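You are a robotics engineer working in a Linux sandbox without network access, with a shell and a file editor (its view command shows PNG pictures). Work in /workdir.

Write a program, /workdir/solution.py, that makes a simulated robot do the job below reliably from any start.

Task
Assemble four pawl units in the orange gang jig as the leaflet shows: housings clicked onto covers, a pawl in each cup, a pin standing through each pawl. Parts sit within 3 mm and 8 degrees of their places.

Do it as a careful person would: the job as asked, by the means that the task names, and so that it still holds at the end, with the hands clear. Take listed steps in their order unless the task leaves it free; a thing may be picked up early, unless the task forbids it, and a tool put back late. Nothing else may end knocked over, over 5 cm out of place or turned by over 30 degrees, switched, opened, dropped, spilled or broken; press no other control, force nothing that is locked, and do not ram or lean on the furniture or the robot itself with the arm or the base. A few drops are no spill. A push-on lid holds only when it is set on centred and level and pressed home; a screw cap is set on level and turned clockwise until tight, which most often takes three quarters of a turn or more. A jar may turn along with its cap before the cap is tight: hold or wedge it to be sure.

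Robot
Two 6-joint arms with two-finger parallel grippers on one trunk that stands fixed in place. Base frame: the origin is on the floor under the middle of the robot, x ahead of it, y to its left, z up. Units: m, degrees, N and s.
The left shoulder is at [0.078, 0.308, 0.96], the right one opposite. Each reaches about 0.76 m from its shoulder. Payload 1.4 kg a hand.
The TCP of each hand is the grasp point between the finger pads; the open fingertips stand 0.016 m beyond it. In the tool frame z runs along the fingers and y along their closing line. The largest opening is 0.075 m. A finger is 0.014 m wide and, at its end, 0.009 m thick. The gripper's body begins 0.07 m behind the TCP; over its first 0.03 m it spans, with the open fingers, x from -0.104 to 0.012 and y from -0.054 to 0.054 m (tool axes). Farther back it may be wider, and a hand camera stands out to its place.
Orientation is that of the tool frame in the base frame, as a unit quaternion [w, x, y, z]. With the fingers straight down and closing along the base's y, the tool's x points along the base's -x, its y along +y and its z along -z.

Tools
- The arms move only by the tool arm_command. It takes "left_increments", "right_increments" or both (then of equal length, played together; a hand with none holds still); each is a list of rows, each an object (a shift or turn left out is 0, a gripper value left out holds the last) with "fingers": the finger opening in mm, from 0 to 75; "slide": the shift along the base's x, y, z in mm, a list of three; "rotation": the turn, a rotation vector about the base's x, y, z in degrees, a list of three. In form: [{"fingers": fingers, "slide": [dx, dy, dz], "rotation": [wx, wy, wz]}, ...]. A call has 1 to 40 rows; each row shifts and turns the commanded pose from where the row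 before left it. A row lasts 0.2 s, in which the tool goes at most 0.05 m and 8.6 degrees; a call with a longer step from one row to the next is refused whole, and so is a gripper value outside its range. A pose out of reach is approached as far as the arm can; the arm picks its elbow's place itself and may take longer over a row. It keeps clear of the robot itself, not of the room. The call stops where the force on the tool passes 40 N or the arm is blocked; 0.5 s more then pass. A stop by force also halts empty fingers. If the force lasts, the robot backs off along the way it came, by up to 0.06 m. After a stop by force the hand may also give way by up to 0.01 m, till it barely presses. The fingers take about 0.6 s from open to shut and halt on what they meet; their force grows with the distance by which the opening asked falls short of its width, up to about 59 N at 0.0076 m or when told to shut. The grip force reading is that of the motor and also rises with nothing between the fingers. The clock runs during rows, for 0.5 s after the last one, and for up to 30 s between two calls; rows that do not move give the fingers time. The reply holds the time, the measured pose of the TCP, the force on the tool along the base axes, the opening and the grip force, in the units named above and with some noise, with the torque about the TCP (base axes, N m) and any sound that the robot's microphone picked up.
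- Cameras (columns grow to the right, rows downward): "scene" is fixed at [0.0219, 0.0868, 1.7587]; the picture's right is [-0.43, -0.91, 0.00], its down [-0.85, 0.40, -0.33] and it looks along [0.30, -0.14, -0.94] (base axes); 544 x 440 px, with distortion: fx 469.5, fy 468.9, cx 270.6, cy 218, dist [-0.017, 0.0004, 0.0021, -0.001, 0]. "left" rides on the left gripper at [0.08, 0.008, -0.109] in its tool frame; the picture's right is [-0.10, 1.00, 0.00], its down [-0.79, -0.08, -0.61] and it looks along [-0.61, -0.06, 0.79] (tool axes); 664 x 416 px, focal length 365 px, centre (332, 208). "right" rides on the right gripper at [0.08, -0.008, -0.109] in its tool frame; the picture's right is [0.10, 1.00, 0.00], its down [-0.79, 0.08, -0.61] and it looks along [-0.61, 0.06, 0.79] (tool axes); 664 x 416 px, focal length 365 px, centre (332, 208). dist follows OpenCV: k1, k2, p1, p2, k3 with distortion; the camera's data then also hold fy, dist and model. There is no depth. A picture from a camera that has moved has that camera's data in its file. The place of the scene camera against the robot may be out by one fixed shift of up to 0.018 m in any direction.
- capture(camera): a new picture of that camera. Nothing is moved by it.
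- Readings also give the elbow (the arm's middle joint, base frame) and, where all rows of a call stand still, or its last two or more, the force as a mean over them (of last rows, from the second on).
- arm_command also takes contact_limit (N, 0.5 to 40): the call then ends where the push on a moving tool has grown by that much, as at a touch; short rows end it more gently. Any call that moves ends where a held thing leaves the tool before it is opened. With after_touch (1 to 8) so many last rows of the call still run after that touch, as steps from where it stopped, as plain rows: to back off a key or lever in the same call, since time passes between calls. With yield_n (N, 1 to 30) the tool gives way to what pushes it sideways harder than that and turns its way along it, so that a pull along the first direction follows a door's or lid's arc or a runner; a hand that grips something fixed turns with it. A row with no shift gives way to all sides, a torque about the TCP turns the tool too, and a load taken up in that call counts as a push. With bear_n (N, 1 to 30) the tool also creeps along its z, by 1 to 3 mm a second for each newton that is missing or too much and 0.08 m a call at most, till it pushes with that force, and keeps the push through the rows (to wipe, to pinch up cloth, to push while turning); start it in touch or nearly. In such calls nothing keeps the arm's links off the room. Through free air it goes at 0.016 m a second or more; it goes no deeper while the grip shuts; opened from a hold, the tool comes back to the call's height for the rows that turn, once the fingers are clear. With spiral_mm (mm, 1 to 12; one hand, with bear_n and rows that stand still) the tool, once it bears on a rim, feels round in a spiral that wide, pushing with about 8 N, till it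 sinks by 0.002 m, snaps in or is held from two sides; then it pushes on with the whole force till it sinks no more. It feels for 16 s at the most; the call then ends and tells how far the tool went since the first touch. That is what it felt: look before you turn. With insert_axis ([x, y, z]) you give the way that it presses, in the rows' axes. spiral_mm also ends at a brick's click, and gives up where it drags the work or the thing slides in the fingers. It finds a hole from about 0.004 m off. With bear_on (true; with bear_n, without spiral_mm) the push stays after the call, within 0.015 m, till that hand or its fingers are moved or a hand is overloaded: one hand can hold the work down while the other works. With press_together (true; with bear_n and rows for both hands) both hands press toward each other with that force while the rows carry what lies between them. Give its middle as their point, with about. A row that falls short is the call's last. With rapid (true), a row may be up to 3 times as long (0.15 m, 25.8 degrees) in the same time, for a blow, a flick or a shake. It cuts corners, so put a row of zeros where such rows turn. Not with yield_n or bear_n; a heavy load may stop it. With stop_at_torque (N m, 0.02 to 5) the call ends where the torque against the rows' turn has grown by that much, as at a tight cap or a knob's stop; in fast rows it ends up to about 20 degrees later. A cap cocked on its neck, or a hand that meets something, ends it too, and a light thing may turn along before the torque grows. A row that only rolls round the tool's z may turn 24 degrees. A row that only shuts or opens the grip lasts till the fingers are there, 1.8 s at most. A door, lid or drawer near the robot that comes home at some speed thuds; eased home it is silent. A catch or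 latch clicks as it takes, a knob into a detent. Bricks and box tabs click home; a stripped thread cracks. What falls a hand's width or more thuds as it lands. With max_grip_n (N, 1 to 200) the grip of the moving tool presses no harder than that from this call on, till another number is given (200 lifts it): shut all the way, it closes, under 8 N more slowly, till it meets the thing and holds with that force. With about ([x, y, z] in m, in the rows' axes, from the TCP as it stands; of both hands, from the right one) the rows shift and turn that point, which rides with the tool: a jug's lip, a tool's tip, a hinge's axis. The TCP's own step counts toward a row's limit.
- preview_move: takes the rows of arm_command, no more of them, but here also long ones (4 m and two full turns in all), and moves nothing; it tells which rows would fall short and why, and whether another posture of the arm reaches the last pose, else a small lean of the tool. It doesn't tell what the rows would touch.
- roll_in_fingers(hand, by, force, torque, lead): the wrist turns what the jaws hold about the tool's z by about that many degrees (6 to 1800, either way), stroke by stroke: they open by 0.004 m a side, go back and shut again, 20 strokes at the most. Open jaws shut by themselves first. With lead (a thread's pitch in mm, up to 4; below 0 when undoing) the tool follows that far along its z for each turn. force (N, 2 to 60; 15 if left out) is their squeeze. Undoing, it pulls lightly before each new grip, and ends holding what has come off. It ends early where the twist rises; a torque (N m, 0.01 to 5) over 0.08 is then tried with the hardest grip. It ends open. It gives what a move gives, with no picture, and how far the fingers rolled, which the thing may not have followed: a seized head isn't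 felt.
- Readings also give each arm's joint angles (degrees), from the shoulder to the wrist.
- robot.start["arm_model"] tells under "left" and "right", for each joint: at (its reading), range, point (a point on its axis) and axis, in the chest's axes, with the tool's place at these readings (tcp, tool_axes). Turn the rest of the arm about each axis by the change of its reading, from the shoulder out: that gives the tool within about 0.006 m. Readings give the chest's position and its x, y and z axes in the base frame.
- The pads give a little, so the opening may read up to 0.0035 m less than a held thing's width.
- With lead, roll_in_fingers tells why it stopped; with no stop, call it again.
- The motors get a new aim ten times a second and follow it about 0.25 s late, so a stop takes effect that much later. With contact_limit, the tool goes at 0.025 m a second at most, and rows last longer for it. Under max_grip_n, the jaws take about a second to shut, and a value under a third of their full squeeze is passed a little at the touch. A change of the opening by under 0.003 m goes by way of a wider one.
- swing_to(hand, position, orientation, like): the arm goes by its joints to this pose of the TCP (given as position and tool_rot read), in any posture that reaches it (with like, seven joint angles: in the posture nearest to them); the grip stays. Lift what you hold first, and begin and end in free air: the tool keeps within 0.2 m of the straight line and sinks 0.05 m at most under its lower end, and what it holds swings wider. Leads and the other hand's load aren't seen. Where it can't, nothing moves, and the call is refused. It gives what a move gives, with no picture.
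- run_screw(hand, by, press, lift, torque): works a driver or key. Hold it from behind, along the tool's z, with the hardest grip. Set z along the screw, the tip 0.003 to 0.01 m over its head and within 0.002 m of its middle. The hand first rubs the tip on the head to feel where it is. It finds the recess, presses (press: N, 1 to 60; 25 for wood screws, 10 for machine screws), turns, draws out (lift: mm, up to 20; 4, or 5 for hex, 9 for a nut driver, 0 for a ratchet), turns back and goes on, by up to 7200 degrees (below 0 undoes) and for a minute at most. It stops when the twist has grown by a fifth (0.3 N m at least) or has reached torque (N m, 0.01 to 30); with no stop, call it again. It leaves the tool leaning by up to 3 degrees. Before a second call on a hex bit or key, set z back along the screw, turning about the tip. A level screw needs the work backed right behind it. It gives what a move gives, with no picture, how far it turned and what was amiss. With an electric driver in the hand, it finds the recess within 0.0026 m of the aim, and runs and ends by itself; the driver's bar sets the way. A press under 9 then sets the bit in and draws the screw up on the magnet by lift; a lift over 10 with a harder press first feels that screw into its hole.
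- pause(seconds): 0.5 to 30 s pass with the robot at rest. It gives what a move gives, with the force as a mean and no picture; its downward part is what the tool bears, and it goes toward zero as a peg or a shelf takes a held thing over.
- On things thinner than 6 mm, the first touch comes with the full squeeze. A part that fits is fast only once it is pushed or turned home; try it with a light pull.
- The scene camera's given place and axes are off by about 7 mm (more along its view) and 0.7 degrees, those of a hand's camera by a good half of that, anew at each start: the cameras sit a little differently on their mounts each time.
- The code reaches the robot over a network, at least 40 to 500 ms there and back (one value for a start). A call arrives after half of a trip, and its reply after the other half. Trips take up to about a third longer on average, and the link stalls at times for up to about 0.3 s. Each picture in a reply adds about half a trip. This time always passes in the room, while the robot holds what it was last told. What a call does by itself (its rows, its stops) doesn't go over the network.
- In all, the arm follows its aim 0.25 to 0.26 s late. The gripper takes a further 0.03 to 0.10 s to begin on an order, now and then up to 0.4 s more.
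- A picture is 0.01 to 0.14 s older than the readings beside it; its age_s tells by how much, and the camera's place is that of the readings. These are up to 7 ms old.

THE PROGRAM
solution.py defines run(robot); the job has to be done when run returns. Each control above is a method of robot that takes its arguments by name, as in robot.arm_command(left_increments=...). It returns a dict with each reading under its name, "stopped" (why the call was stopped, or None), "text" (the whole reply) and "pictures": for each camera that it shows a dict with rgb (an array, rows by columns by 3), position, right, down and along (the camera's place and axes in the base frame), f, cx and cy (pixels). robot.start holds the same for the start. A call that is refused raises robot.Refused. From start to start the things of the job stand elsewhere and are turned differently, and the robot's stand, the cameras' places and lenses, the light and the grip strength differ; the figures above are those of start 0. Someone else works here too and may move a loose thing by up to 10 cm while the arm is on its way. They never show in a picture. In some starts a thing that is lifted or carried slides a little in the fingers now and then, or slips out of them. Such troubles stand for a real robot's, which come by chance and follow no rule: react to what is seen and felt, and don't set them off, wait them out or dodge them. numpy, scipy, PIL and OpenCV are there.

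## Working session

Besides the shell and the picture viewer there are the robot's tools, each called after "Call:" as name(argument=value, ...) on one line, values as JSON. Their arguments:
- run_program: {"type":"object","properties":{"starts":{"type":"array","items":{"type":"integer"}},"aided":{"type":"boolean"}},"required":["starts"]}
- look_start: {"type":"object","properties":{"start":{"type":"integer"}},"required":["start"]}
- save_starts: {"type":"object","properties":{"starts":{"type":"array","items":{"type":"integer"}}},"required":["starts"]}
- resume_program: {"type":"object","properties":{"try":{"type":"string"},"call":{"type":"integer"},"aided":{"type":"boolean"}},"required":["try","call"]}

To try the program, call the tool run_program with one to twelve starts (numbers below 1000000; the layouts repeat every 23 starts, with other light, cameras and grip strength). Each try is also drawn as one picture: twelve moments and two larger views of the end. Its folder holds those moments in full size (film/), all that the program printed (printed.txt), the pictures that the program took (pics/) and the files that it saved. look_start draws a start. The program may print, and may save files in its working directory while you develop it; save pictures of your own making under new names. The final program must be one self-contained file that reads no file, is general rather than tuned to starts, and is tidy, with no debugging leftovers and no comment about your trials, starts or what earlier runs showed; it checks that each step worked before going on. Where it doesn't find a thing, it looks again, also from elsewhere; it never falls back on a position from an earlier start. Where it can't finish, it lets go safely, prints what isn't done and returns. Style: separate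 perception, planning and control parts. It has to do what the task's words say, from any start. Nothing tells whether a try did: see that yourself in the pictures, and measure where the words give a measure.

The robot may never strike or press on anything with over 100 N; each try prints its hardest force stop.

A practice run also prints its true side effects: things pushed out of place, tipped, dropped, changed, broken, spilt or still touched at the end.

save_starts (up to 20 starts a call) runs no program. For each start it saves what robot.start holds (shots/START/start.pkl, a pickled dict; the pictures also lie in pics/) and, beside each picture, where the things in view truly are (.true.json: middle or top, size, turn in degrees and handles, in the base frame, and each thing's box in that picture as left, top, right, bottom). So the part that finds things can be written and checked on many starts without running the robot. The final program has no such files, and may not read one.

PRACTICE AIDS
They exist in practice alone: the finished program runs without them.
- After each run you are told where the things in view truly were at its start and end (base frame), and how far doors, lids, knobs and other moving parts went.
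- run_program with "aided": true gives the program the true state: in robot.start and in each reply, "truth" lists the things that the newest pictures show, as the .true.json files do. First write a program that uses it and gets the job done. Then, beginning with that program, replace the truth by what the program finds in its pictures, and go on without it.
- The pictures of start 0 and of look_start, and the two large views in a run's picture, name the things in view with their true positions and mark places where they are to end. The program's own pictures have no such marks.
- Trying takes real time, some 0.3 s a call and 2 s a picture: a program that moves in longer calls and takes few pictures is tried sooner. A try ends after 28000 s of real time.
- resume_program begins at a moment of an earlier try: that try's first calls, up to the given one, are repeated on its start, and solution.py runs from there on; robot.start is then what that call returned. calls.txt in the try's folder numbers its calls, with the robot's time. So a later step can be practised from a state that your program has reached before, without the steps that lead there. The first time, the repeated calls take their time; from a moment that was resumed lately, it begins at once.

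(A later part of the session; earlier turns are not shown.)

```bash
cd /workdir; cat src/j_hands.py
```

```text
class Handler:
    """Picks parts up and sets them down, steering by the hand's camera."""

    HOVER = {"cover": 45, "housing": 45, "pawl": 32, "pin": 32}
    GRIP = {"cover": 25, "housing": 30, "pawl": 25, "pin": 45}
    # Where a part is aimed on each try, in millimetres along and across the pads.
    SEARCH = ((0, 0), (0, 0), (0.9, 0), (-0.9, 0), (0, 0.7), (0, -0.7), (1.7, 0), (-1.7, 0), (0, 0))

    def __init__(self, lookout):
        self.lookout, self.scene = lookout, lookout.scene

    def watch(self, arm, touched=(), force=0.3):
        """Takes a picture, allowing that the load and the bodies that it may have touched have moved."""
        if arm.rig.held:
            if arm.lost_hold():
                raise Trouble("the %s has left the fingers" % arm.rig.held.kind)
            self.scene.stir(arm.rig, force * np.array([0.3, 0.1, 0.3]), force * np.array([0.5, 1.5, 0.5]))
        for body in touched:
            self.scene.belief.loosen(body, force ** 2 * spread(0.6, (1.2, 1.2, 4 if body.small else 2)))
        return arm.look()

    def steer(self, arm, wanted, point, across, along, touched=()):
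        """Brings a point of the tool to where `wanted`, the tool's pose by the newest picture, has it."""
        for _ in range(4):
            miss = apply(arm.rig.tool(), point) - apply(wanted(), point)
            if np.linalg.norm(miss[:2]) < across and abs(miss[2]) < along:
                return
            free = arm.creep(wanted(), point, 0.8 * across, 0.8 * along)
            self.watch(arm, touched)
            if not free:
                return

    def confirm(self, arm, part):
        """Takes a picture, which must show a part where it is thought to be."""
        share, length = arm.look().scores.get(part, (0, 0))
        if part.missable and share < part.least_share and length > 30:
            self.lookout.lose(part)
            raise Trouble("a %s is not where it was" % part.kind)

    def hover(self, part, move):
        """Brings the open hand over a part."""
        arm = self.lookout.use(move.side)
        arm.travel(raised(part.pose @ move.grasp.pose, self.HOVER[part.kind]), move.opening)
        self.confirm(arm, part)
        return arm

    def straddle(self, arm, part, move, across, along):
        """Lowers the open fingers round a part."""
        def grasp(lift=0):
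            return raised(part.pose @ move.grasp.pose, lift)

        arm.move(grasp(12 if part.small else 18), pace=7)
        self.confirm(arm, part)
        arm.move(grasp(3 if part.small else 1.5), pace=7)
        arm.look()
        self.steer(arm, grasp, FINGERTIP * UP, across, along)

    def grip(self, part, move, suits):
        """Closes the hand on a part, and does so again while the grip is shallow or isn't one that `suits`.

        A tipped part is kept in whatever grip it gets, since it would tumble if it were let go.
        """
        arm = self.hover(part, move)
        rig, tipped = arm.rig, tilt_of(part.pose) > 12
        for last_try in (False, False, True):
            self.straddle(arm, part, move, *((1.3, 1.0) if part.small else (1.8, 1.6)))
            arm.fingers(0, max_grip_n=self.GRIP[part.kind])
            rig.unsettle(0.3)
            if rig.width > 1 and abs(rig.width - move.grasp.width + 1) < (2.2 if part.small else 3.5):
                self.scene.grab(rig, part, move.grasp)
                arm.gripped = rig.width
                self.watch(arm)
                shortfall = -(inv(move.grasp.settled) @ tool_for(rig, np.eye(4)))[2, 3]
                if last_try or tipped or shortfall < (2 if part.small else 3.5) and suits(rig):
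                    return arm
                self.scene.let_go(rig, 0.5, 2)
            self.scene.belief.loosen(part, spread(0.7, 2))
            arm.fingers(move.opening)
        self.lookout.lose(part)
        raise Trouble("the fingers did not get hold of a %s" % part.kind)

    def twist(self, pawl, move, angle):
        """Turns a pawl where it sits."""
        arm = self.hover(pawl, move)
        self.straddle(arm, pawl, move, 0.7, 0.9)
        turned = pawl.pose @ flat_pose(0, 0, 0, angle)
        arm.carry(turned @ inv(pawl.pose) @ arm.rig.tool(), max_grip_n=self.GRIP["pawl"])
        arm.rig.unsettle(0.3)
        pawl.pose = turned
        self.lift(arm, self.HOVER["pawl"])
        return arm

    def lift(self, arm, height):
        for tool in drawn_back(arm.rig, arm.rig.tool(), (0, 5, 12, 25, 50), height)[:1]:
            arm.move(tool, pace=8)

    def pick(self, part, move, suits):
        arm = self.grip(part, move, suits)
        self.lift(arm, self.HOVER[part.kind])
        self.watch(arm)
        return arm

    def line_up(self, arm, place, across, touched):
        """Brings the load to the pose that `place` gives by the newest picture."""
        rig = arm.rig
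        if np.any(np.greater(apart(tool_for(rig, place()), rig.tool()), (30, 15))):
            arm.travel(tool_for(rig, raised(place(), 22)))
            self.watch(arm, touched)
        for _ in range(2):
            arm.move(tool_for(rig, raised(place(), 1)), pace=7)
            self.watch(arm, touched)
            if np.all(np.less(apart(tool_for(rig, place()), rig.tool()), (5, 2.5))):
                break
        self.steer(arm, lambda: tool_for(rig, place()), foot_of(rig), across, 2, touched)

    def sink(self, arm, place, across, touched):
        """Lowers the load to a pose, or till it touches, and looks."""
        rig = arm.rig
        if rig.held.small:
            arm.creep(tool_for(rig, place), foot_of(rig), across, 0.7)
        else:
            arm.move(tool_for(rig, raised(place, -1.5)), pace=4, touching=True)
        rig.unsettle(0.5)
        self.watch(arm, touched, 1)

    def aims(self, arm, tries):
        """Small shifts of a pose, one for each try."""
        for offset in self.SEARCH[:tries]:
            yield pose(arm.rig.tool()[:3, :2] @ offset * (1, 1, 0) * (1 if arm.rig.held.small else 1.5))

    def lower(self, arm, place, entry, across, play, touched=(), tries=6):
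        """Lines the load up at the height `entry` over its place, and brings it down to within `play` of that."""
        for shift in self.aims(arm, tries):
            self.line_up(arm, lambda: shift @ raised(place(), entry), across, touched)
            self.sink(arm, shift @ place(), across, touched)
            height = (load_pose(arm.rig) - place())[2, 3]
            if height < play and tilt_of(inv(place()) @ load_pose(arm.rig)) < 8:
                return True
            self.lift(arm, max(entry - height, 0) + 6)
            self.watch(arm, touched, 1)
        return False

    def thread(self, arm, place, pawl, housing):
        """Leads a pin through a pawl's bore, and with the pawl on into the hole in the cup's floor."""
        rig, mouth, touched = arm.rig, SEATS["pawl"] + PAWL_HEIGHT - SEATS["pin"], (pawl, housing)

        def bore(height):
            hub = apply(pawl.pose, PAWL_HEIGHT * UP) - place()[:3, 3]
            return pose(0.75 * hub * (1, 1, 0) + height * UP) @ place()

        def floor_hole(height):
            return raised(place(), height)

        def depth():
            return mouth - (inv(place()) @ load_pose(rig))[2, 3]

        def entered():
            return depth() > 3 and np.hypot(*(load_pose(rig) - bore(0))[:2, 3]) < 2.6

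        def sight():
            """Holds the tip on the camera's sight line to the hub, against whose dark it shows."""
            for below in (2.5, 6, -1):
                eye = inv(rig.held.pose)[:3, 3]
                self.line_up(arm, lambda: bore(mouth - below) @ pose((5 + below) * eye / eye[2]), 2.5, touched)
                if rig.held in self.scene.views[-1].scores:
                    return

        def probe(hole, start, end, along):
            self.steer(arm, lambda: tool_for(rig, shift @ hole(start)), foot_of(rig), 0.75, along, touched)
            self.sink(arm, shift @ hole(end), 0.75, touched)
            self.scene.rest_tip(pawl, (0, PAWL_HEIGHT))

        for shift in self.aims(arm, len(self.SEARCH)):
            if not entered():
                sight()
                probe(bore, mouth + 3, mouth - 5.5, 1.3)
            if entered():
                probe(floor_hole, mouth - 6, -0.8, 2.2)
                if entered() and depth() > mouth - 3:
                    return True
            arm.creep(raised(rig.tool(), depth() - (6 if entered() else -4)), foot_of(rig), 1.5, 1.2)
            self.watch(arm, touched, 1)
        return False

    def press(self, arm):
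        """Bears down on the load, and harder as long as it hasn't clicked; returns whether it is home."""
        rest, part = arm.aim, arm.rig.held
        try:
            for needed, depth in ((True, 13), (not part.clicked, 13), (False, 12), (False, 10)):
                if needed or not part.clicked:
                    arm.shift(-depth * UP, 6)
            arm.shift((rest - arm.aim)[:3, 3], 4)
        except Trouble as trouble:
            print("Pressing was cut short: %s." % trouble)
            return False
        return part.clicked

    def release(self, arm, stroke=np.zeros(3)):
        """Opens the hand, and draws it up and away, after a stroke if one is given."""
        rig, part = arm.rig, arm.rig.held
        self.scene.let_go(rig, 1, 3)
        arm.fingers(release_width(rig.grasp.width) + 2 * (part.kind == "pin"))
        rig.unsettle(0.3)
        if stroke.any():
            arm.move(pose(stroke - 1.5 * UP) @ rig.tool(), pace=3, touching=True)
        self.lift(arm, self.HOVER[part.kind])

    def shove(self, part, stroke):
        arm, planned = self.lookout.use(stroke.side), part.middle

        def at(tool, lift=0):
            return pose(part.middle - planned + lift * UP) @ tool

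        arm.travel(at(stroke.start, 30), 0)
        self.confirm(arm, part)
        arm.move(at(stroke.start, 3 if part.small else 7), pace=7)
        arm.look()
        self.steer(arm, lambda: at(stroke.start), stroke.edge, 2, 0.9)
        self.lookout.lose(part)
        if part.small:
            arm.shift((stroke.end - stroke.start)[:3, 3], 8)
        else:
            arm.move(at(stroke.end, -1), pace=5, touching=True)
        self.lift(arm, 30)
```

```bash
cd /workdir; cat src/e_scene.py
```

```text
class Scene:
    """All that is known of the table and of the two hands."""

    def __init__(self, start):
        self.belief, self.bodies, self.views = Belief(), [], []
        self.rigs = {side: Rig(self.belief, start, side) for side in SIDES}

    def all(self, *kinds):
        return [body for body in self.bodies if body.kind in kinds]

    def one(self, kind):
        return next(iter(self.all(kind)), None)

    def standing(self):
        return [body for body in self.bodies if not body.carrier]

    def others(self, view, body):
        """The bodies that may hide this one in a view, or show behind it."""
        carried = (view.rig.hand, view.rig.held) if body.carrier else ()
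        return [other for other in (*carried, *self.standing())
                if other not in (body, None) and other.kind != "leaflet"]

    def put(self, body, frame, noise, parents=()):
        """Gives a body a new pose, whose error hangs on those of the parents."""
        body.pose = frame
        self.belief.tie(body, noise, parents)
        if body not in self.bodies:
            self.bodies.append(body)

    def put_on(self, body, support, relative, noise):
        self.put(body, support.pose @ relative, noise, [(support, adjoint(inv(relative)))])

    def put_seen(self, body, frame, view, noise):
        """Enters a body at the height of `frame` on the sight line from a view."""
        to_world = np.kron(np.eye(2), frame[:3, :3])
        ray = frame[:3, 3] - view.pose[:3, 3]
        level = np.diag([1.0, 1, 1, 0, 0, 1])
        level[:3, 2] -= ray / ray[2]
        self.put(body, frame, to_world.T @ noise @ to_world,
                 [(view, to_world.T @ level @ to_world @ adjoint(inv(frame) @ view.pose))])

    def forget(self, body):
        self.bodies.remove(body)
        self.belief.drop(body)

    def bench(self):
        """The near right and far left corner of the bench; a cautious guess while the rack is unknown."""
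        rack = self.one("rack")
        return np.add(BENCH, rack.pose[:2, 3]) if rack else np.array([(300, -450), (900, 450)])

    def grab(self, rig, body, grasp):
        """Moves a body into the hand, whose pads have centred it and squared it up."""
        frame, pinch = inv(rig.camera()) @ body.pose @ grasp.pose @ inv(grasp.settled), grasp.pinch
        parents = [(node, -adjoint(inv(frame)) @ matrix) for node, matrix in rig.camera_parents()]
        self.put(body, frame, np.zeros((6, 6)), [(body, np.eye(6)), *parents])
        body.carrier, rig.held, rig.grasp, rig.sureness, rig.sightings = rig.side, body, grasp, 1.0, []
        self.stir(rig, (0.3, 2, 0.2), (2, 1.5, 2.5))
        self.belief.loosen(body, spread(0, (0, 0, 4 * (body.kind == "pawl"))))
        in_hand = inv(rig.hand.pose) @ body.pose
        closing = in_hand[1, :3]
        square = np.array([AHEAD, LEFT] if abs(closing[2]) > 0.7 else [UP])
        rows = np.vstack([np.r_[closing, np.cross(pinch, closing)], np.c_[0 * square, np.cross(square, closing)]])
        askew = (2.5 if body.kind == "pin" else 0.8) * DEG
        self.belief.measure([body, rig.hand], np.c_[rows, -rows @ adjoint(inv(in_hand))],
                            -np.r_[apply(in_hand, pinch)[1], square @ closing], [0.2] + [askew] * len(square))

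    def stir(self, rig, shift, angle):
        """Allows that the held body has moved by so much, in the tool's axes, about where it is pinched."""
        body = rig.held
        lever = adjoint(pose(rig.grasp.pinch, (inv(body.pose) @ rig.hand.pose)[:3, :3]))
        self.belief.loosen(body, lever @ spread(shift, angle) @ lever.T)

    def let_go(self, rig, shift, angle):
        """Leaves the held body where the hand has it, give or take so much."""
        body, rig.held = rig.held, None
        parents = [(node, adjoint(inv(body.pose)) @ matrix) for node, matrix in rig.camera_parents()]
        self.put(body, rig.camera() @ body.pose, spread(shift, angle), [(body, np.eye(6)), *parents])
        body.carrier = None

    def observe(self, side, picture):
        """Takes a picture in: first the fingers or what they hold, then all that stands in view."""
        rig = self.rigs[side]
        rig.follow(camera_pose(picture) @ inv(rig.mount))
        view = View(picture, rig)
        self.belief.tie(view, spread(0.1, 0.02), rig.camera_parents())
        self.views.append(view)
        if len(self.views) > 16:
            self.belief.drop(self.views.pop(0))
        if not rig.held:
            self.track_hand(view)
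        elif rig.held.kind == "pin":
            self.track_tip(view)
        else:
            self.track_load(view)
        view.mask_out([body for body in (rig.hand, rig.held) if body])
        self.track(view, [body for body in self.standing() if worth_tracking(view, body)])
        return view

    def track(self, view, bodies):
        """Fits bodies to a view, leaving out those that the picture doesn't bear out."""
        while bodies:
            fit = Fit(self, [view], bodies)
            view.scores.update({body: (fit.shares[body], fit.lengths[body]) for body in bodies})
            kept = [body for body in bodies if fit.shares[body] > body.least_share]
            if not any(fit.lengths[body] for body in bodies if body not in kept):
                fit.commit()
                break
            bodies = kept
        for body, (share, length) in view.scores.items():
            if length > (50 if body.small else 130):
                body.misses = body.misses + 1 if share < body.least_share else 0

    def track_hand(self, view):
        """Fits the fingers; while their place is open to doubt, from several starting points."""
        rig, hand = view.rig, view.rig.hand
        self.belief.fade(rig.bloom, np.r_[np.ones(len(CUES)), 0], 0.6)
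        doubt = np.sqrt(np.diag(self.belief.of(hand))[:2])
        shifts = grid((-1, 0, 1), (-1, 0, 1)) * doubt if doubt.min() > 1 else np.zeros((1, 2))
        fit = max((Fit(self, [view], [hand], np.r_[np.zeros(6), shift]) for shift in shifts),
                  key=lambda fit: fit.shares[hand])
        view.scores[hand] = fit.shares[hand], fit.lengths[hand]
        if fit.shares[hand] > 0.62:
            fit.commit()

    def track_load(self, view):
        """Fits what the hand holds; where that fits badly, tries whether it has slid or turned in the fingers."""
        rig, body = view.rig, view.rig.held
        start, cov, pinch = body.pose, self.belief.cov.copy(), pose(rig.grasp.pinch)
        closing = (inv(start) @ rig.hand.pose)[:3, 1]

        def tried(shift, spin=0, swing=0):
            body.pose, self.belief.cov = start, cov.copy()
            self.stir(rig, (shift, shift / 8, shift), (shift, 4 * shift, shift))
            body.pose = start @ pinch @ pose(rotation=rot(swing * DEG * closing) @ turn(UP, spin * DEG)) @ inv(pinch)
            self.belief.loosen(body, spread(0, (0, 0, 5 * shift * (body.kind == "pawl"))))
            fit = Fit(self, [view], [body])
            return fit.shares[body] - shift / 20 - abs(swing) / 300, fit, body.pose, self.belief.cov

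        trials = [tried(0)]
        if trials[0][0] < 0.9 * rig.sureness:
            trials.append(tried(0.7))
        if max(trial[0] for trial in trials) < max(0.75 * rig.sureness, 0.45):
            spins = range(-45, 46, 15) if body.kind == "pawl" else [0]
            trials += [tried(1.5, spin, swing) for spin, swing in grid(spins, (-16, 0, 16))]
        length = trials[0][1].lengths[body]
        _, fit, frame, best_cov = max(trials, key=lambda trial: (trial[0] - 0.3) * min(trial[1].lengths[body], length))
        view.scores[body] = fit.shares[body], fit.lengths[body]
        body.pose, self.belief.cov = start, cov
        if fit.shares[body] > 0.45:
            body.pose, self.belief.cov = frame, best_cov
            fit.commit()
            rig.sureness = (rig.sureness + fit.shares[body]) / 2

    def track_tip(self, view):
        """Fits a held pin by its tip, which alone shows how it has swung, while that is clear of other things."""
        rig, pin, deviations = view.rig, view.rig.held, np.array([0.5, 0.8])
        tip = pin.pose[:3, 3]
        if first_met(view, tip + 1.5 * np.r_[np.eye(3), -np.eye(3)], self.others(view, pin)).max() >= 0:
            return
        rig.sightings = [view, *rig.sightings[:4]]
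        offset, merit = tip_offset(rig.sightings, pin)
        if merit > 0.4 and len(rig.sightings) > 1:
            rows = np.c_[np.eye(2), -tip[:2] / tip[2]] @ pin.pose[:3, :3] @ np.eye(3, 6) * view.focal / tip[2]
            if offset @ np.linalg.solve(rows @ self.belief.of(pin) @ rows.T + np.diag(deviations ** 2), offset) > 9:
                self.stir(rig, (0.4, 0.1, 0.4), (2.5, 5, 0))
            self.belief.measure([pin], rows, offset, deviations)
            view.scores[pin] = merit, 0

    def rest_tip(self, support, levels):
        """Takes a held pin that the newest picture has near one of a body's levels to be standing on it."""
        view = self.views[-1]
        pin = view.rig.held
        relative = inv(support.pose) @ view.pose @ pin.pose
        gap, row = min(np.subtract(levels, relative[2, 3]), key=abs), np.r_[relative[2, :3], 0, 0, 0]
        if abs(gap) < 2.5:
            rows = np.r_[row, row @ adjoint(inv(pin.pose)), -row @ adjoint(inv(relative))]
            self.belief.measure([pin, view, support], rows[None], [gap], [0.4])

    def rest_gap(self, kind, frame):
        """How far a part would have to rise or sink from a pose to rest on the table or on a larger body."""
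        lifts = np.arange(-10, 10.1)
        corners = apply(raised(frame, lifts), shape_of(kind).corners)
        room = np.min([corners[..., 2], *(body.shape.distance(apply(inv(body.pose), corners))
                                          for body in self.standing() if not body.small)], axis=(0, 2))
        return np.abs(lifts[(room > 0) & (room < 1.6)]).min(initial=10)

    def adopt(self, views, guesses, least_share, least_length):
        """Enters the best of some guesses (kind, pose, noise) at one new body, if the views bear it out."""
        def tried(kind, frame, noise):
            body = Body(kind, frame)
            self.put_seen(body, frame, views[-1], noise)
            return body, Fit(self, views, [body])

        merits = []
        for guess in guesses:
            body, fit = tried(*guess)
            good = fit.shares[body] > least_share and fit.lengths[body] > least_length
            rests = ramp(self.rest_gap("pawl", fit.poses[body]), 14, 2) if body.kind == "pawl" else 1
            merits.append(good * rests * fit.shares[body] * fit.lengths[body] ** 0.25)
            self.forget(body)
        if max(merits, default=0) == 0:
            return None
        body, fit = tried(*guesses[np.argmax(merits)])
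        fit.commit()
        views[-1].scores[body] = fit.shares[body], fit.lengths[body]
        return body


def tip_offset(views, pin):
    """How many pixels from its expected place a held pin's tip shows, and how clearly.

    The pin mirrors whatever is near, so its outline is sought as any change of colour that stays in
    one place through several views, newest first.
    """
    tip, head = views[0].pixels(apply(pin.pose, np.outer((0, PIN_LENGTH), UP)))
    way, cone = unit(tip - head), views[0].pixels(apply(pin.pose, pin.shape.lumps()[0]))
    normals = arc(0, 0, 1, -90, 90, 9) @ [way, way[::-1] * (1, -1)]
    outline, flank = cone[(cone @ normals.T).argmax(0)], np.outer((1.5, 3, 5, 7, 9), way)
    outline = np.r_[outline[0] - flank, outline, outline[-1] - flank]
    normals = np.pad(normals, ((len(flank), len(flank)), (0, 0)), "edge")
    shifts, merit = grid(np.arange(-8, 8.1, 0.25), np.arange(-9, 9.1, 0.25)), 0
    pixels = outline + shifts[:, None] * ((outline - head) @ way / np.linalg.norm(tip - head))[:, None]
    for age, view in enumerate(views):
        colours = np.log(cv2.GaussianBlur(view.rgb, (0, 0), 0.6) + 25)
        profile = [sample(colours, pixels + k * normals) for k in (-2.25, -0.75, 0.75, 2.25)]
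        inside, across, outside = np.linalg.norm(np.diff(profile, axis=0), axis=-1)
        sharpness = (2 * across - inside - outside) / (2 * across + inside + outside + 0.06)
        sides = np.array([side.mean(1) for side in np.split(sharpness, (7, 12), axis=1)])
        merit += 0.75 ** age * (sides.mean(0) + sides.min(0)) / 2
    best = np.argmax(merit - shifts ** 2 @ (0.001, 0.0015))
    return shifts[best], merit[best]


def worth_tracking(view, body):
    middle = apply(inv(view.pose), body.middle)
    reach = 260 if body.small else 520
    near = 20 < middle[2] and np.linalg.norm(middle) < reach + body.shape.radius
    return near and body.kind != "leaflet" and not body.buried \
        and view.inside(view.pixels(middle), -body.shape.radius * view.focal / middle[2])


def outline_stencils(kind, material, height, cell, yaws):
    """For each yaw, the directions that lead inward across a shape's rim at some height, as a complex grid."""
    shape = shape_of(kind)
    rim = shape.rim & (shape.cues == material) & (np.abs(shape.points[:, 2] - height) < 7)
    half = int(np.linalg.norm(shape.points[rim, :2], axis=1).max() / cell) + 2
    stencils = np.zeros((len(yaws), 2 * half + 1, 2 * half + 1), np.complex64)
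    for stencil, rotation in zip(stencils, turn(UP, yaws * DEG)):
        cells = np.round(shape.points[rim] @ rotation[:2].T / cell).astype(int) + half
        inward = -shape.first[rim] @ rotation[:2].T @ (1, 1j)
        np.add.at(stencil, tuple(cells.T), inward * shape.length[rim] / shape.length[rim].sum())
    return stencils


def outline_scores(views, material, points, stencils):
    """How well each stencil fits the directions in which a material begins, at each point of a plane grid."""
    total, count = 0, 0
    for view in views:
        pixels = view.project(points)
        seen = view.shows(pixels) & (np.linalg.norm(points - view.pose[:3, 3], axis=-1) < 640)
        level = sample(view.material(material), pixels)
        slope = ndimage.gaussian_filter(level, 1.2, (1, 0)) + 1j * ndimage.gaussian_filter(level, 1.2, (0, 1))
        total, count = total + seen * slope / (np.abs(slope) + 0.04), count + seen
    field = np.pad(np.complex64(total / np.maximum(count, 1)), stencils.shape[1] // 2)
    return signal.fftconvolve(field[None], stencils[:, ::-1, ::-1].conj(), "valid", (1, 2)).real


def level_grid(xs, ys, height):
    return np.stack(np.broadcast_arrays(xs[:, None], ys, height), -1)


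def find_outlines(views, kind, material, height, cell, yaws, least):
    """Yields places on the table where the pictures show a shape's outline, best first, each as its likeliest poses."""
    points = level_grid(np.arange(130, 860, cell), np.arange(-680, 680, cell), height)
    scores = outline_scores(views, material, points, outline_stencils(kind, material, height, cell, yaws))
    for _ in range(6):
        if scores.max() < least:
            return
        place = np.unravel_index(scores.argmax(), scores.shape)[1:]
        near = np.linalg.norm(points - points[place], axis=-1) < 45
        local, frames = scores[:, near], []
        for _ in range(2):
            k, cell_index = np.unravel_index(local.argmax(), local.shape)
            frames.append(flat_pose(*points[near][cell_index, :2], 0, yaws[k]))
            local[np.abs((yaws - yaws[k] + 180) % 360 - 180) < 25] = -1
        scores[:, near] = -1
        yield frames


def is_taken(scene, point, margin):
    """Whether a point on the table lies near the middle of a known shell, or under a fixture."""
    return any(np.linalg.norm((body.middle - point)[:2]) < 45 for body in scene.all("cover", "housing")
               if not body.carrier) or \
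        any(body.shape.distance(apply(inv(body.pose), point)) < margin
            for body in scene.all("jig", "strip", "rack", "leaflet"))


def discover(scene, view):
    """Looks in one view for the fixtures, covers and housings that are still unknown."""
    def on_table(shift, angle):
        return spread((shift, shift, 0.2), (0.15, 0.15, angle))

    if not scene.one("jig"):
        for frames in find_outlines([view], "jig", "orange", PLATE, 6, np.arange(-45, 45, 5), 0.4):
            guesses = [("jig", frames[0] @ flat_pose(0, 0, 0, yaw), on_table(6, 3)) for yaw in (0, 90, 180, 270)]
            if scene.adopt([view], guesses, 0.6, 900):
                break
    if not (scene.one("strip") and scene.one("rack")):
        for frames in find_outlines([view], "strip", "blue", 7, 3, np.arange(-90, 90, 4), 0.55):
            if not is_taken(scene, frames[0][:3, 3], 30):
                scene.adopt([view], [(kind, frames[0], on_table(4, 3)) for kind in ("strip", "rack")
                                     if not scene.one(kind)], 0.6, 200)
    if len(scene.all("cover", "housing")) < 2 * len(STATIONS):
        for like, least in (("cover", 0.55), ("housing", 0.3)):
            for frames in find_outlines([view], like, "white", RIM_HEIGHTS[like], 2.5, np.arange(-180, 180, 10), least):
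                if not is_taken(scene, frames[0][:3, 3], 15):
                    scene.adopt([view], [(kind, frame, on_table(4, 6))
                                         for kind in ("cover", "housing") for frame in frames], 0.65, 130)


def fallen_poses(views, kind, centre, count=8):
    """The distinct poses around a point, however raised and tilted, in which a shell's rim best fits some views."""
    height, yaws, span, found = RIM_HEIGHTS[kind], np.arange(-180, 180, 12), np.arange(-144, 144, 3), []
    stencils, flat = outline_stencils(kind, "white", height, 3, yaws), level_grid(span, span, 0)
    for lean in even_leans(26, 52):
        reach = 35 + 110 * np.hypot(*lean[:2, 2])
        for level in np.arange(-reach, reach, 10):
            points = apply(pose(centre * (1, 1, 0) + 38 * UP + level * lean[:, 2], lean), flat)
            scores = outline_scores(views, "white", points, stencils) * (np.abs(points[..., 2] - 38) < 35)
            k, *place = np.unravel_index(scores.argmax(), scores.shape)
            found.append((scores.max(), pose(points[tuple(place)], lean) @ flat_pose(0, 0, -height, yaws[k])))
    frames = []
    for _, frame in sorted(found, key=lambda entry: -entry[0]):
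        if len(frames) < count and all(np.any(np.greater(apart(frame, other), (12, 16))) for other in frames):
            frames.append(frame)
    return frames


def discover_fallen(scene, views, kind, centre):
    """Looks in several views for a cover or housing that has fallen onto other things near a point."""
    if len(views) > 1:
        bare = [copy.copy(view) for view in views]
        for view in bare:
            view.mask_out(scene.all("cover", "housing"))
        scene.adopt(views, [(kind, frame, spread(3, 6)) for frame in fallen_poses(bare, kind, centre)], 0.6, 300)


def discover_leaflet(scene, views):
    for frames in find_outlines(views, "leaflet", "white", 1, 5, np.arange(-30, 31, 3), 0.35):
        if frames[0][0, 3] > 450:
            scene.put(Body("leaflet", frames[0]), frames[0], spread(5, 2))
            return
```

```bash
cd /workdir; cat src/g_plan.py
```

```text
# ============================================================================
# Planning
# ============================================================================

FINGERTIP = 17.3
# The room that a finger takes up, as boxes (low corner, high corner) with y counted from its inner face.
FINGER_BOXES = (((-7, 0, 5.3), (7, 9, FINGERTIP)), ((-32.5, 0, -12.7), (8, 10.2, 5.3)), ((-74, 0, -60), (8, 26, -12.7)))
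# The hand behind its fingers as rounded boxes (low corner, high corner, radius): palm, wrist, camera.
BULK = (((-104, -54, -100), (12, 54, -60), 3), ((-75, -25, -235), (-15, 25, -100), 30),
        ((20, -10, -122), (87, 10, -118), 26))
ROBOT_STAND = (178, 145)
DOWNWARD = np.diag([-1.0, 1, -1])
YAWS = turn(UP, np.arange(0, 360, 30) * DEG)
# Leans at which a part may be let go, and their costs. Up to 60 degrees a pawl falls onto its flat side.
LEANS = {0: 0, 12: 0.4, 24: 1.5, 34: 3, 44: 5, 52: 5, 59: 7, 100: 12, 115: 12, 180: 20}

Move = collections.namedtuple("Move", "side grasp opening goal direct")
Stroke = collections.namedtuple("Stroke", "side start end edge")


def hand_rotations(yaws, tilts):
    """Tool axes with level pads; a positive tilt points the fingers away from the camera."""
    return turn(UP, np.multiply(yaws, DEG)) @ turn(LEFT, np.multiply(tilts, -DEG)) @ DOWNWARD


def box_distance(coordinates, low, high):
    return np.sqrt(sum(np.square(c - c.clip(a, b)) for c, a, b in zip(coordinates, low, high)))


def hand_distance(points, width, bulk=BULK):
    """Distance of points in the tool's axes from the fingers and the bulk behind them."""
    x, y, z = np.ascontiguousarray(np.moveaxis(points, -1, 0), np.float32)
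    folded = x, np.abs(y) - np.float32(width / 2), z
    return functools.reduce(np.minimum, [box_distance(folded, low, high) for low, high in FINGER_BOXES]
                            + [box_distance((x, y, z), low, high) - radius for low, high, radius in bulk])


def hand_corners(width):
    """The hand's outermost points, each with a radius."""
    finger = np.vstack([grid(*zip(low, high), [0]) for low, high in FINGER_BOXES]) + (0, width / 2, 0, 0)
    table = np.vstack([finger, finger * (1, -1, 1, 1), *(grid(*zip(low, high), [r]) for low, high, r in BULK)])
    return table[:, :3], table[:, 3]


class Obstacles:
    """The bench, the wall on its right, the robot's own stand and the bodies that stand on the bench."""

    def __init__(self, scene, ignore=()):
        self.bodies = [body for body in scene.standing() if body not in ignore]
        self.margins = [10 * (body.kind == "leaflet") for body in self.bodies]
        self.unseen_leaflet, self.wall = not scene.one("leaflet"), scene.bench()[0, 1] + 25

    def distances(self, points):
        """Distance of points from each body and, last, from the stand."""
        return [*(body.shape.distance(apply(inv(body.pose), points)) - margin
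                  for body, margin in zip(self.bodies, self.margins)),
                np.linalg.norm(np.maximum(points[..., ::2] - ROBOT_STAND, 0), axis=-1)]

    def distance(self, points):
        return np.min(self.distances(points), axis=0)

    def clearance(self, tools, width, load=None):
        """How far the hand stays from everything at each pose, with the points of a load if given."""
        corners, radii = hand_corners(width)
        if load is not None:
            corners, radii = np.r_[corners, load], np.r_[radii, np.zeros(len(load))]
        corners = apply(tools, corners)
        to_bodies = self.distances(corners)
        distances = np.min([*to_bodies, corners[..., 2], corners[..., 1] - self.wall], axis=0)
        if self.unseen_leaflet:
            distances = np.minimum(distances, np.maximum(550 - corners[..., 0], corners[..., 2] - 290))
        nearest = (distances - radii).min(1)
        for body, margin, to_body in zip(self.bodies, self.margins, to_bodies):
            close = (to_body - radii).min(1) < np.minimum(nearest, 15) + 30
            if close.any():
                points = apply(inv(tools[close]) @ body.pose, body.shape.skin)
                nearest[close] = np.minimum(nearest[close], hand_distance(points, width).min(1) - margin)
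        return nearest


def grasp_family(kind, width, line, yaws, tilts, depths, shifts, purchase):
    """Grasps that pinch a part along a line of contact.

    For each way of holding the hand and each depth of the fingertips beyond the line's middle, it
    keeps the sideways shift that covers the most of the line without touching the rest of the part.
    """
    line, skin = np.linspace(*line, 15), shape_of(kind).skin
    for yaw, tilt, depth in grid(yaws, tilts, depths):
        rotation = hand_rotations(yaw, tilt)
        poses = pose(line[7], rotation) @ pose(grid(shifts, [0], [depth - FINGERTIP]))
        points = apply(inv(poses), skin[np.linalg.norm(skin - line[7], axis=1) < width / 2 + 40])
        free = np.min([hand_distance(points, width + more, ()).min(1) for more in (1.2, 6, 12)], axis=0) > 0.5
        x, _, z = np.moveaxis(apply(inv(poses), line), -1, 0)
        inset = np.min([FINGERTIP - z, FINGER_BOXES[0][1][0] - np.abs(x)], axis=0)
        covered = free * ramp(inset, 0, 2).mean(1) * np.linalg.norm(line[-1] - line[0])
        best = np.argmax(covered - 0.01 * np.abs(shifts))
        if covered[best] > 0.35 * purchase:
            yield Grasp(poses[best], poses[best], width, line[7], 3 * max(0, 1 - covered[best] / purchase))


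def corner_grasps(corner):
    """Grasps that pinch a corner of the pawl's plate flatwise, just clear of the hub."""
    for swing, shift, flip, roll in grid((-28, -14, 0, 14, 28), (-3.5, 0, 3.5), (1, -1), (0, 12, 24, 34)):
        outward = turn(UP, swing * DEG) @ unit(corner)
        purchase, sideways = corner @ outward - 4.8, np.cross(outward, UP)
        pinch = corner - purchase / 2 * outward + PAWL_PLATE / 2 * UP
        tool = pose((FINGERTIP - purchase / 2) * outward + shift * sideways,
                    np.c_[flip * sideways, flip * UP, -outward])
        yield Grasp(pose(pinch, turn(sideways, -roll * DEG)) @ tool, pose(pinch) @ tool, PAWL_PLATE, pinch,
                    2 * (4.8 - purchase) + abs(shift) / 4 + (roll / 28) ** 2)


def rim_grasps(corner, shifts):
    """Grasps that take an overturned pawl across its plate, from a corner to the opposite edge."""
    middle, heading = 1.85 * unit(corner), angle_about(UP, LEFT, corner) / DEG
    return grasp_family("pawl", 15.4, (middle, middle + PAWL_PLATE * UP), (heading, heading + 180),
                        np.arange(132, 229, 8), (3, 4.5), shifts, 3)


@functools.cache
def grasps_of(kind):
    """All grasps of a kind of part, as one Grasp of arrays."""
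    around, tilts, shifts = np.arange(0, 360, 15), np.r_[-32:25:8, 28:53:4], np.arange(-8, 8.1, 1)
    if kind == "cover":
        rows = [*grasp_family(kind, 2 * BODY_RADIUS, ((0, 0, 12), (1, 0, 18)), (0, 180), tilts, (4, 6), shifts, 5.5),
                *(grasp._replace(cost=grasp.cost + 3) for grasp in grasp_family(
                    kind, 69.7, ((5.8, 0, 12), (5.8, 0, 17)), (90, 270), tilts, (5,), shifts, 4))]
    elif kind == "housing":
        rows = grasp_family(kind, 22.44, ((0, 0, 21), (0, 0, 34)), around, tilts, (3, 6), shifts, 11)
    elif kind == "pawl":
        rows = list(grasp_family(kind, 7.6, ((0, 0, 3.4), (0, 0, PAWL_HEIGHT)), around, np.arange(-56, 57, 8),
                                 (-0.3, 0.8, 1.8), shifts, 3.5))
        for corner in np.array(PAWL_CORNERS):
            rows += [*corner_grasps(corner), *rim_grasps(corner, shifts)]
    else:
        head = (0, 0, PIN_LENGTH - 2), (0, 0, PIN_LENGTH)
        rows = [grasp._replace(cost=grasp.cost + ((tilt - 8) / 16) ** 2) for tilt in range(-8, 33, 8)
                for grasp in grasp_family(kind, 4.92, head, around, [tilt], [4.5], shifts, 2)]
    return Grasp(*map(np.array, zip(*rows)))


def approach_widths(width):
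    """How far the fingers open to go round a part: as a rule, and where there is less and less room."""
    return np.minimum(75, np.add(width, (8, 5.5, 3.5) if width < 10 else (16, 10, 6)))


def release_width(width):
    return min(75, width + (3.6 if width < 4 else 6 if width < 10 else 9))


def reach_costs(rig, tools, most_lean=53):
    """What it costs to work at tool poses; infinite where the arm cannot, or cannot lift from there.

    A leaning hand, a joint near its limit, an arm across the trunk and a stretched elbow each add to it.
    """
    costs = np.full(tools.shape[:-2], np.inf)
    upright = (tools[..., 2, 2] < -np.cos(most_lean * DEG)) & (rig.outward * tools[..., 1, 3] > -200)
    low, high = (rig.rough_postures(raised(tools[upright], lift)) for lift in (0, 60))
    slack = np.minimum(rig.chain.slack(low), rig.chain.slack(high))
    lean = np.arccos(np.clip(-tools[upright][:, 2, 2], -1, 1)) / DEG
    (crossing, _, elbow), lifted_elbow = low.T[:3] / DEG, high[:, 2] / DEG
    strains = np.maximum([lean / 28, (11 - slack) / 5, (crossing - 58) / 6, (55 - elbow) / 15,
                          (40 - lifted_elbow) / 6], 0)
    costs[upright] = np.where(slack > 2.5, np.square(strains).sum(0), np.inf)
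    return costs


def shun_costs(side, tools, shunned):
    """The cost of tool poses that are like earlier ones, given as (side, pose), from which nothing came."""
    costs = np.zeros(len(tools))
    for other, tool in shunned:
        offsets = inv(tool) @ tools
        costs += 2.5 * (other == side) * (np.linalg.norm(offsets[:, :3, 3], axis=1) < 15) \
            * (np.linalg.norm(rotvec(offsets), axis=1) < 12 * DEG)
    return costs


class Router:
    """Finds the cheapest way to bring a part to one of some goals, at once or by way of a set-down."""

    SET_DOWN = 4.0

    def __init__(self, scene, part, start, goals, goal_costs, stages=(), shunned=()):
        threaded = [pin for pin in scene.all("pin") if part.kind == "pawl" and apart(pin.pose, part.pose)[0] < 8]
        self.rigs, self.obstacles = scene.rigs, Obstacles(scene, [part, *threaded])
        self.grasps = grasps_of(part.kind)
        self.count, self.goal_costs = len(self.grasps.pose), np.reshape(goal_costs, (-1, 1))
        self.places = np.array([start, *goals, *stages])
        self.goals, self.stages = slice(1, 1 + len(goals)), slice(1 + len(goals), None)
        self.costs = np.full((len(self.places), len(SIDES) * self.count), np.inf)
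        self.checked = np.zeros((len(self.places), self.count), bool)
        self.own, self.openings = np.tile(self.grasps.cost, len(SIDES)), np.zeros(self.count)
        tools = start @ self.grasps.pose
        self.costs[0] = np.hstack([reach_costs(self.rigs[side], tools) + shun_costs(side, tools, shunned)
                                   for side in SIDES])
        self._estimate(self.goals)

    def _estimate(self, rows):
        rows = np.arange(len(self.places))[rows]
        for batch in np.array_split(rows, len(rows) // 30 + 1):
            tools = self.places[batch, None] @ self.grasps.settled
            self.costs[batch] = np.hstack([reach_costs(self.rigs[side], tools) for side in SIDES])

    def _tightness(self, tools, opening, lifts):
        room = np.array([self.obstacles.clearance(raised(tools, lift), opening) for lift in lifts])
        return np.where(room > 0.3, 1.2 * np.exp(-np.maximum(room, 0) / 1.5), np.inf).sum(0)

    def _check(self, place, ranking):
        """Adds the cost of tight clearance to the likeliest grasps at a place that are still unchecked."""
        ranking = np.where(self.checked[place], np.inf, ranking.reshape(len(SIDES), -1).min(0))
        batch = np.argsort(ranking)[:12]
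        for width in set(self.grasps.width[batch]):
            chosen = batch[np.isfinite(ranking[batch]) & (self.grasps.width[batch] == width)]
            if len(chosen):
                tools = self.places[place] @ (self.grasps.settled if place else self.grasps.pose)[chosen]
                openings = [release_width(width)] if place else approach_widths(width)
                costs = [self._tightness(tools, opening, (0, 4, 10, 22)) + 3 * rank
                         for rank, opening in enumerate(openings)] + self._tightness(tools, width, [0])
                self.costs[place].reshape(len(SIDES), -1)[:, chosen] += costs.min(0)
                self.checked[place, chosen] = True
                if not place:
                    self.openings[chosen] = openings[costs.argmin(0)]

    def _legs(self, staged):
        """The cheapest route by the present estimates: its cost, and its legs as (from, to, option)."""
        picking, placing = self.costs[0] + self.own, self.costs[self.goals] + self.goal_costs
        goal, option = np.unravel_index(np.argmin(picking + placing), placing.shape)
        best = picking[option] + placing[goal, option], [(0, 1 + goal, option)]
        if staged:
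            there, onward = picking + self.costs[self.stages], self.costs[self.stages] + self.own + placing.min(0)
            distances = np.linalg.norm(self.places[self.stages, None, :3, 3] - self.places[:2, :3, 3], axis=2)
            nearer = distances[:, 1] < np.linalg.norm((self.places[0] - self.places[1])[:3, 3]) - 30
            totals = there.min(1) + distances.sum(1) / 400 \
                + np.minimum(onward.min(1), np.where(nearer, 50 + distances[:, 1] / 20, np.inf))
            stage = np.argmin(totals)
            if totals[stage] + self.SET_DOWN < best[0]:
                place, option = self.stages.start + stage, onward[stage].argmin()
                legs = [(0, place, there[stage].argmin()), (place, 1 + placing[:, option].argmin(), option)]
                best = totals[stage] + self.SET_DOWN, legs[:1 + np.isfinite(onward[stage].min())]
        return best

    def _search(self, staged):
        for _ in range(400):
            cost, legs = self._legs(staged)
            unchecked = [(place, start, end) for start, end, option in legs for place in (start, end)
                         if not self.checked[place, option % self.count]]
            if not np.isfinite(cost) or not unchecked:
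                return cost, legs
            place, start, end = unchecked[0]
            self._check(place, self.costs[start] + self.costs[end] + self.own)
        return np.inf, []

    def first_move(self):
        """The route's first move, which is `direct` if it ends on a goal; None if there is no way."""
        cost, legs = self._search(False)
        if cost > self.SET_DOWN + 2 and len(self.places) > self.stages.start:
            self._estimate(self.stages)
            cost, legs = self._search(True)
        if not np.isfinite(cost):
            return None
        _, end, option = legs[0]
        side, grasp = divmod(option, self.count)
        return Move(SIDES[side], Grasp(*(field[grasp] for field in self.grasps)), self.openings[grasp],
                    self.places[end], end < self.goals.stop)


def free_spots(scene, part, count):
    """Bare places on the bench, spread evenly."""
    (near, right), (_, left) = scene.bench()
    spots = grid(np.arange(near + 65, 620, 12), np.arange(right + 150, left - 150, 12), [9])
    room = Obstacles(scene, [part]).distance(spots) - part.shape.radius
    merit, chosen = np.where(room > 6, np.minimum(room, 45), 0), []
    while merit.any() and len(chosen) < count:
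        chosen.append(spots[np.argmax(merit - spots[:, 0] / 30 - 1e3 * (merit == 0))] * (1, 1, 0))
        merit[np.linalg.norm(spots[:, :2] - chosen[-1][:2], axis=1) < 55] = 0
    return np.reshape(chosen, (-1, 3))


def resting_poses(part, spots, rotations):
    """The part turned in each way, with its middle over each spot and its lowest point on the table."""
    frames = pose(rotation=rotations)
    middles = apply(frames, part.shape.middle[None])[:, 0]
    middles[:, 2] = np.minimum(apply(frames, part.shape.corners)[..., 2].min(1), 0)
    return pose(spots[:, None] - middles, rotations).reshape(-1, 4, 4)


def spare_places(scene, part):
    """Where a part can be left upright for a while: a pin in the rack, the others on the bare table."""
    if part.kind != "pin":
        return resting_poses(part, free_spots(scene, part, 14), YAWS)
    feet = apply(scene.one("rack").pose, grid([0], SLOTS, [RACK_FLOOR]))
    feet = feet[Obstacles(scene, [part]).distance(feet + (PIN_LENGTH - 2) * UP) > 4]
    return pose(feet[:, None], YAWS).reshape(-1, 4, 4)


def leaning_places(scene, part, near, tops, most):
    """Poses and their costs in which a part can be let go over the bare table near a point.

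    They lean by up to `most` degrees, such that one of the part's own directions `tops` comes toward upright.
    """
    spots = free_spots(scene, part, 14)
    spots = spots[np.argsort(np.linalg.norm(spots - near, axis=1) + spots[:, 0])[:4]]
    leans, drops = [lean for lean in LEANS if lean <= most], np.array([0, 2.5])
    rotations = YAWS[:, None, None] @ [turn(unit(np.cross(top, UP)), np.multiply(leans, DEG)) for top in tops]
    places = raised(resting_poses(part, spots, rotations.reshape(-1, 3, 3))[:, None], drops).reshape(-1, 4, 4)
    return places, np.resize(np.add.outer([LEANS[lean] for lean in leans], 1.5 * drops), len(places))


def plan_move(scene, part, goals, goal_costs, shunned):
    """The next move toward a goal. A tipped part, other than a pin, is first stood up on the bare table."""
    tilt = tilt_of(part.pose)
    if tilt < 12 or part.kind == "pin":
        return Router(scene, part, part.pose, goals, goal_costs, spare_places(scene, part), shunned).first_move()
    tops = [part.pose[2, :3]] if tilt < 150 else [LEFT, -LEFT]
    places, costs = leaning_places(scene, part, part.middle, tops, tilt + 8 if part.small else 12)
    move = Router(scene, part, part.pose, places, costs, (), shunned).first_move()
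    return move and move._replace(direct=False)


def level_way(heading):
    return turn(UP, heading * DEG) @ AHEAD


def plan_stroke(scene, part, point, span, headings, leans, shunned):
    """The cheapest level stroke of the shut fingers' leading edge through a point; None if there is no room.

    The hand leans into the stroke. `headings` and `leans` hold the choices with their costs.
    """
    options, obstacles = [], Obstacles(scene, [part])
    for heading, lean, face in itertools.product(headings, leans, (90, 180, 270)):
        way, upright = level_way(heading), hand_rotations(heading + face, 0)
        edge, rotation = way @ upright * FINGER_BOXES[0][1] + FINGERTIP * UP, turn(np.cross(UP, way), lean * DEG)
        tools = pose(point + np.outer(np.linspace(*span, 5), way), rotation @ upright) @ pose(-edge)
        for side, rig in scene.rigs.items():
            cost = reach_costs(rig, tools, lean + 1).max() + shun_costs(side, tools[:1], shunned)[0]
            options.append((cost + headings[heading] + leans[lean], side, tools, edge))
    for cost, side, tools, edge in sorted(options, key=lambda option: option[0]):
        if np.isfinite(cost) and obstacles.clearance(np.r_[tools, raised(tools[::4], 20)], 0).min() > 1:
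            return Stroke(side, tools[0], tools[-1], edge)
    return None


def plan_shove(scene, pawl, shunned):
    """A stroke that pushes a pawl out of an awkward place; best toward its flat side, onto which it may tip."""
    corners, obstacles = apply(pawl.pose, pawl.shape.corners), Obstacles(scene, [pawl])
    top, headings = corners[corners[:, 2] > corners[:, 2].max() - 1].mean(0), {}
    for swerve in range(-180, 180, 30):
        heading = np.arctan2(-pawl.pose[1, 2], -pawl.pose[0, 2]) / DEG + swerve
        landing = (top + np.outer((7, 12, 17), level_way(heading))) * (1, 1, 0) + (corners[:, 2].min() + 6) * UP
        if obstacles.distance(landing).min() > 4:
            headings[heading] = abs(swerve) / 20
    return plan_stroke(scene, pawl, top - 5.5 * UP, (-9, 15), headings, {28: 0, 22: 1.2, 16: 2.4}, shunned)


def plan_drag(scene, shell, shunned):
    """A stroke that draws a cover or housing by its bore to where it lies nearer and freer."""
    skin, obstacles, headings = apply(shell.pose, shell.shape.skin), Obstacles(scene, [shell]), {}
    for heading, length in grid(range(0, 360, 15), (35, 65)):
        shift = length * level_way(heading)
        rooms = [obstacles.distance(skin + share * shift).min() for share in (0.3, 0.65, 1)]
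        distance = min(np.linalg.norm(shell.middle + shift - rig.chain.points[0] * (1, 1, 0))
                       for rig in scene.rigs.values())
        if min(rooms) > 2:
            headings.setdefault(length, {})[heading] = max(distance - 500, 0) / 10 + 4 * ramp(rooms[-1], 25, 0)
    bore = apply(shell.pose, (BORE_TOPS[shell.kind] - 4) * UP)
    strokes = (plan_stroke(scene, shell, bore, (-1, length), headings[length], dict.fromkeys((40, 48, 55, 62), 0),
                           shunned) for length in sorted(headings, reverse=True))
    return next(filter(None, strokes), None)


def tool_for(rig, place):
    """The tool pose at which the hand has its load at a place, or at each of many."""
    return place @ inv(rig.held.pose) @ rig.hand.pose


def load_pose(rig):
    return rig.camera() @ rig.held.pose


def foot_of(rig):
    """The origin of what the hand holds, in the tool's axes."""
    return (inv(rig.hand.pose) @ rig.held.pose)[:3, 3]


def stroke_after(place):
    """How the open fingers go sideways to lay a pawl flat that they have let go in a steep pose."""
    return -16 * unit(place[:3, 2] * (1, 1, 0)) * (40 < tilt_of(place) < 80)


def plan_release(scene, rig, places, costs):
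    """The number of the best place at which the hand can leave its load as it lies; None if there is none."""
    tools, obstacles = tool_for(rig, places), Obstacles(scene)
    costs, best, least = costs + reach_costs(rig, tools), None, np.inf
    for index in np.argsort(costs)[:150]:
        if costs[index] >= least:
            break
        way = pose([np.zeros(3), *(stroke_after(places[index]) + np.outer((0, 8, 22), UP))]) @ tools[index]
        room = obstacles.clearance(way, release_width(rig.grasp.width - 0.8)).min()
        cost = costs[index] + 2 * ramp(room, 2, 0)
        if room > 0 and cost < least:
            best, least = index, cost
    return best


def plan_set_down(scene, rig, wanted):
    """Where the hand can leave its load for a while: at the wanted place or else a spare one; None if nowhere."""
    def choices():
        if wanted is not None:
            yield wanted[None], 0
        here, places = rig.tool()[:3, 3], spare_places(scene, rig.held)
        yield places, np.linalg.norm(places[:, :3, 3] - here, axis=1) / 100
        yield leaning_places(scene, rig.held, here, [-tool_for(rig, np.eye(4))[:3, 2]], 180)

    for places, costs in choices():
        index = plan_release(scene, rig, places, costs)
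        if index is not None:
            return places[index]
    return None


def drawn_back(rig, tool, retreats, lifts):
    """Reachable poses over a tool pose, each drawn back toward the shoulder; those with a straight elbow last."""
    back = unit((rig.chain.points[0] - tool[:3, 3]) * (1, 1, 0))
    tools = rig.within_limits(pose(np.outer(retreats, back)) @ raised(tool, lifts))
    postures = rig.rough_postures(tools)
    order = np.argsort(postures[:, 2] < 27 * DEG, kind="stable")
    return tools[order[rig.chain.slack(postures[order]) > 1]]


def way_points(rig, tool):
    retreats, heights = grid((0, 40, 110), (90, 115, 150, 200)).T
    return drawn_back(rig, tool, retreats, np.maximum(heights - tool[2, 3], 0))


def plan_transit(scene, rig, goal, margin=12):
    """Tool poses by way of which the hand gets to a goal, lifting as little as is safe; None if there are none.

    Away from its ends the way keeps a margin from everything, or else a smaller one.
    """
    obstacles, start = Obstacles(scene), rig.tool()
    load = apply(inv(rig.hand.pose) @ rig.held.pose, thinned(rig.held.shape.skin, 8)) if rig.held else None
    ends = obstacles.clearance(np.array([start, goal]), rig.width, load)

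    def are_clear(tools):
        distances = np.linalg.norm(tools[:, None, :3, 3] - [start[:3, 3], goal[:3, 3]], axis=2)
        needed = np.minimum(margin, (ends - 1 + margin / 80 * distances).min(1))
        return obstacles.clearance(tools, rig.width, load) >= needed

    @functools.cache
    def is_open(first, second):
        return are_clear(rig.rough_tools(np.linspace(postures[first], postures[second], 13))).all()

    vias = np.array([*way_points(rig, start), *way_points(rig, goal), pose((330, 180 * rig.outward, 240), DOWNWARD)])
    tools = np.array([start, goal, *vias[are_clear(vias)]])
    postures, steps, low = rig.rough_postures(tools), tools[:, None, :3, 3] - tools[:, :3, 3], tools[:, 2, 3] < 82
    lengths = 30 + np.linalg.norm(steps, axis=2) + 50 * np.linalg.norm(postures[:, None] - postures, axis=2) \
        + 20 * np.maximum(36 - postures[:, 2] / DEG, 0)
    lengths[(low[:, None] | low) & (np.linalg.norm(steps[..., :2], axis=2) > 42)] = np.inf
    while rig.chain.slack(postures[1]) > 1:
        previous, route = dijkstra(lengths, indices=0, return_predecessors=True)[1], [1]
        if previous[1] < 0:
            break
        while route[0]:
            route.insert(0, previous[route[0]])
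        blocked = next((leg for leg in zip(route, route[1:]) if not is_open(*leg)), None)
        if blocked is None:
            return tools[route[1:]]
        lengths[blocked] = np.inf
    return plan_transit(scene, rig, goal, margin / 2) if margin > 4 else None


def parking_pose(scene, rig):
    """A high pose on the arm's own side."""
    return pose((270, np.clip(450 * rig.outward, *(scene.bench()[:, 1] + (125, -100))), 240), DOWNWARD)


def plan_view(scene, rig, target, distance, yaw=0, tilt=0, avoid=()):
    """The cost and the tool pose of a view of a point, as near as may be to a wanted yaw and tilt.

    The point shows just above the fingertips. Directions near those in `avoid` cost more, and so does
    an arm that is stretched out, or folded so far that the camera comes near the shoulder.
    """
    options = grid(np.arange(-150, 151, 15), np.arange(-30, 41, 10), distance * np.array([1, 1.15, 1.35, 1.7]))
    rotations = hand_rotations(options[:, 0], options[:, 1])
    camera = inv(rig.hand.pose)
    sight = rotations @ camera[:3, :3] @ unit((0, -0.29, 1))
    tools = pose(target - options[:, 2:] * sight - rotations @ camera[:3, 3], rotations)
    postures = rig.rough_postures(tools)
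    slack, (shoulder, elbow) = rig.chain.slack(postures), postures.T[1:3] / DEG
    strains = np.maximum([(10 - slack) / 5, (42 - elbow) / 6, (elbow - 130) / 4, (-8 - shoulder) / 4], 0)
    costs = ((options[:, 0] - yaw) / 40) ** 2 + ((options[:, 1] - tilt) / 20) ** 2 \
        + 6 * (options[:, 2] / distance - 1) + np.square(strains).sum(0)
    for direction in avoid:
        costs += 6 * ramp(sight @ direction, np.cos(28 * DEG), 1)
    costs[(slack < 3) | (strains.max(0) > 2.5)] = np.inf
    obstacles = Obstacles(scene)
    for batch in np.array_split(np.argsort(costs)[:np.isfinite(costs).sum()], 30):
        if len(batch):
            rays = target - np.linspace(25, 120, 20)[:, None] * sight[batch, None]
            room = np.min([obstacles.clearance(tools[batch], width) for width in (rig.width, 40, 75)], axis=0)
            good = (room > 14) & (obstacles.distance(rays).min(1) > 4)
            if good.any():
                return costs[batch[good][0]], tools[batch[good][0]]
    return np.inf, None
```

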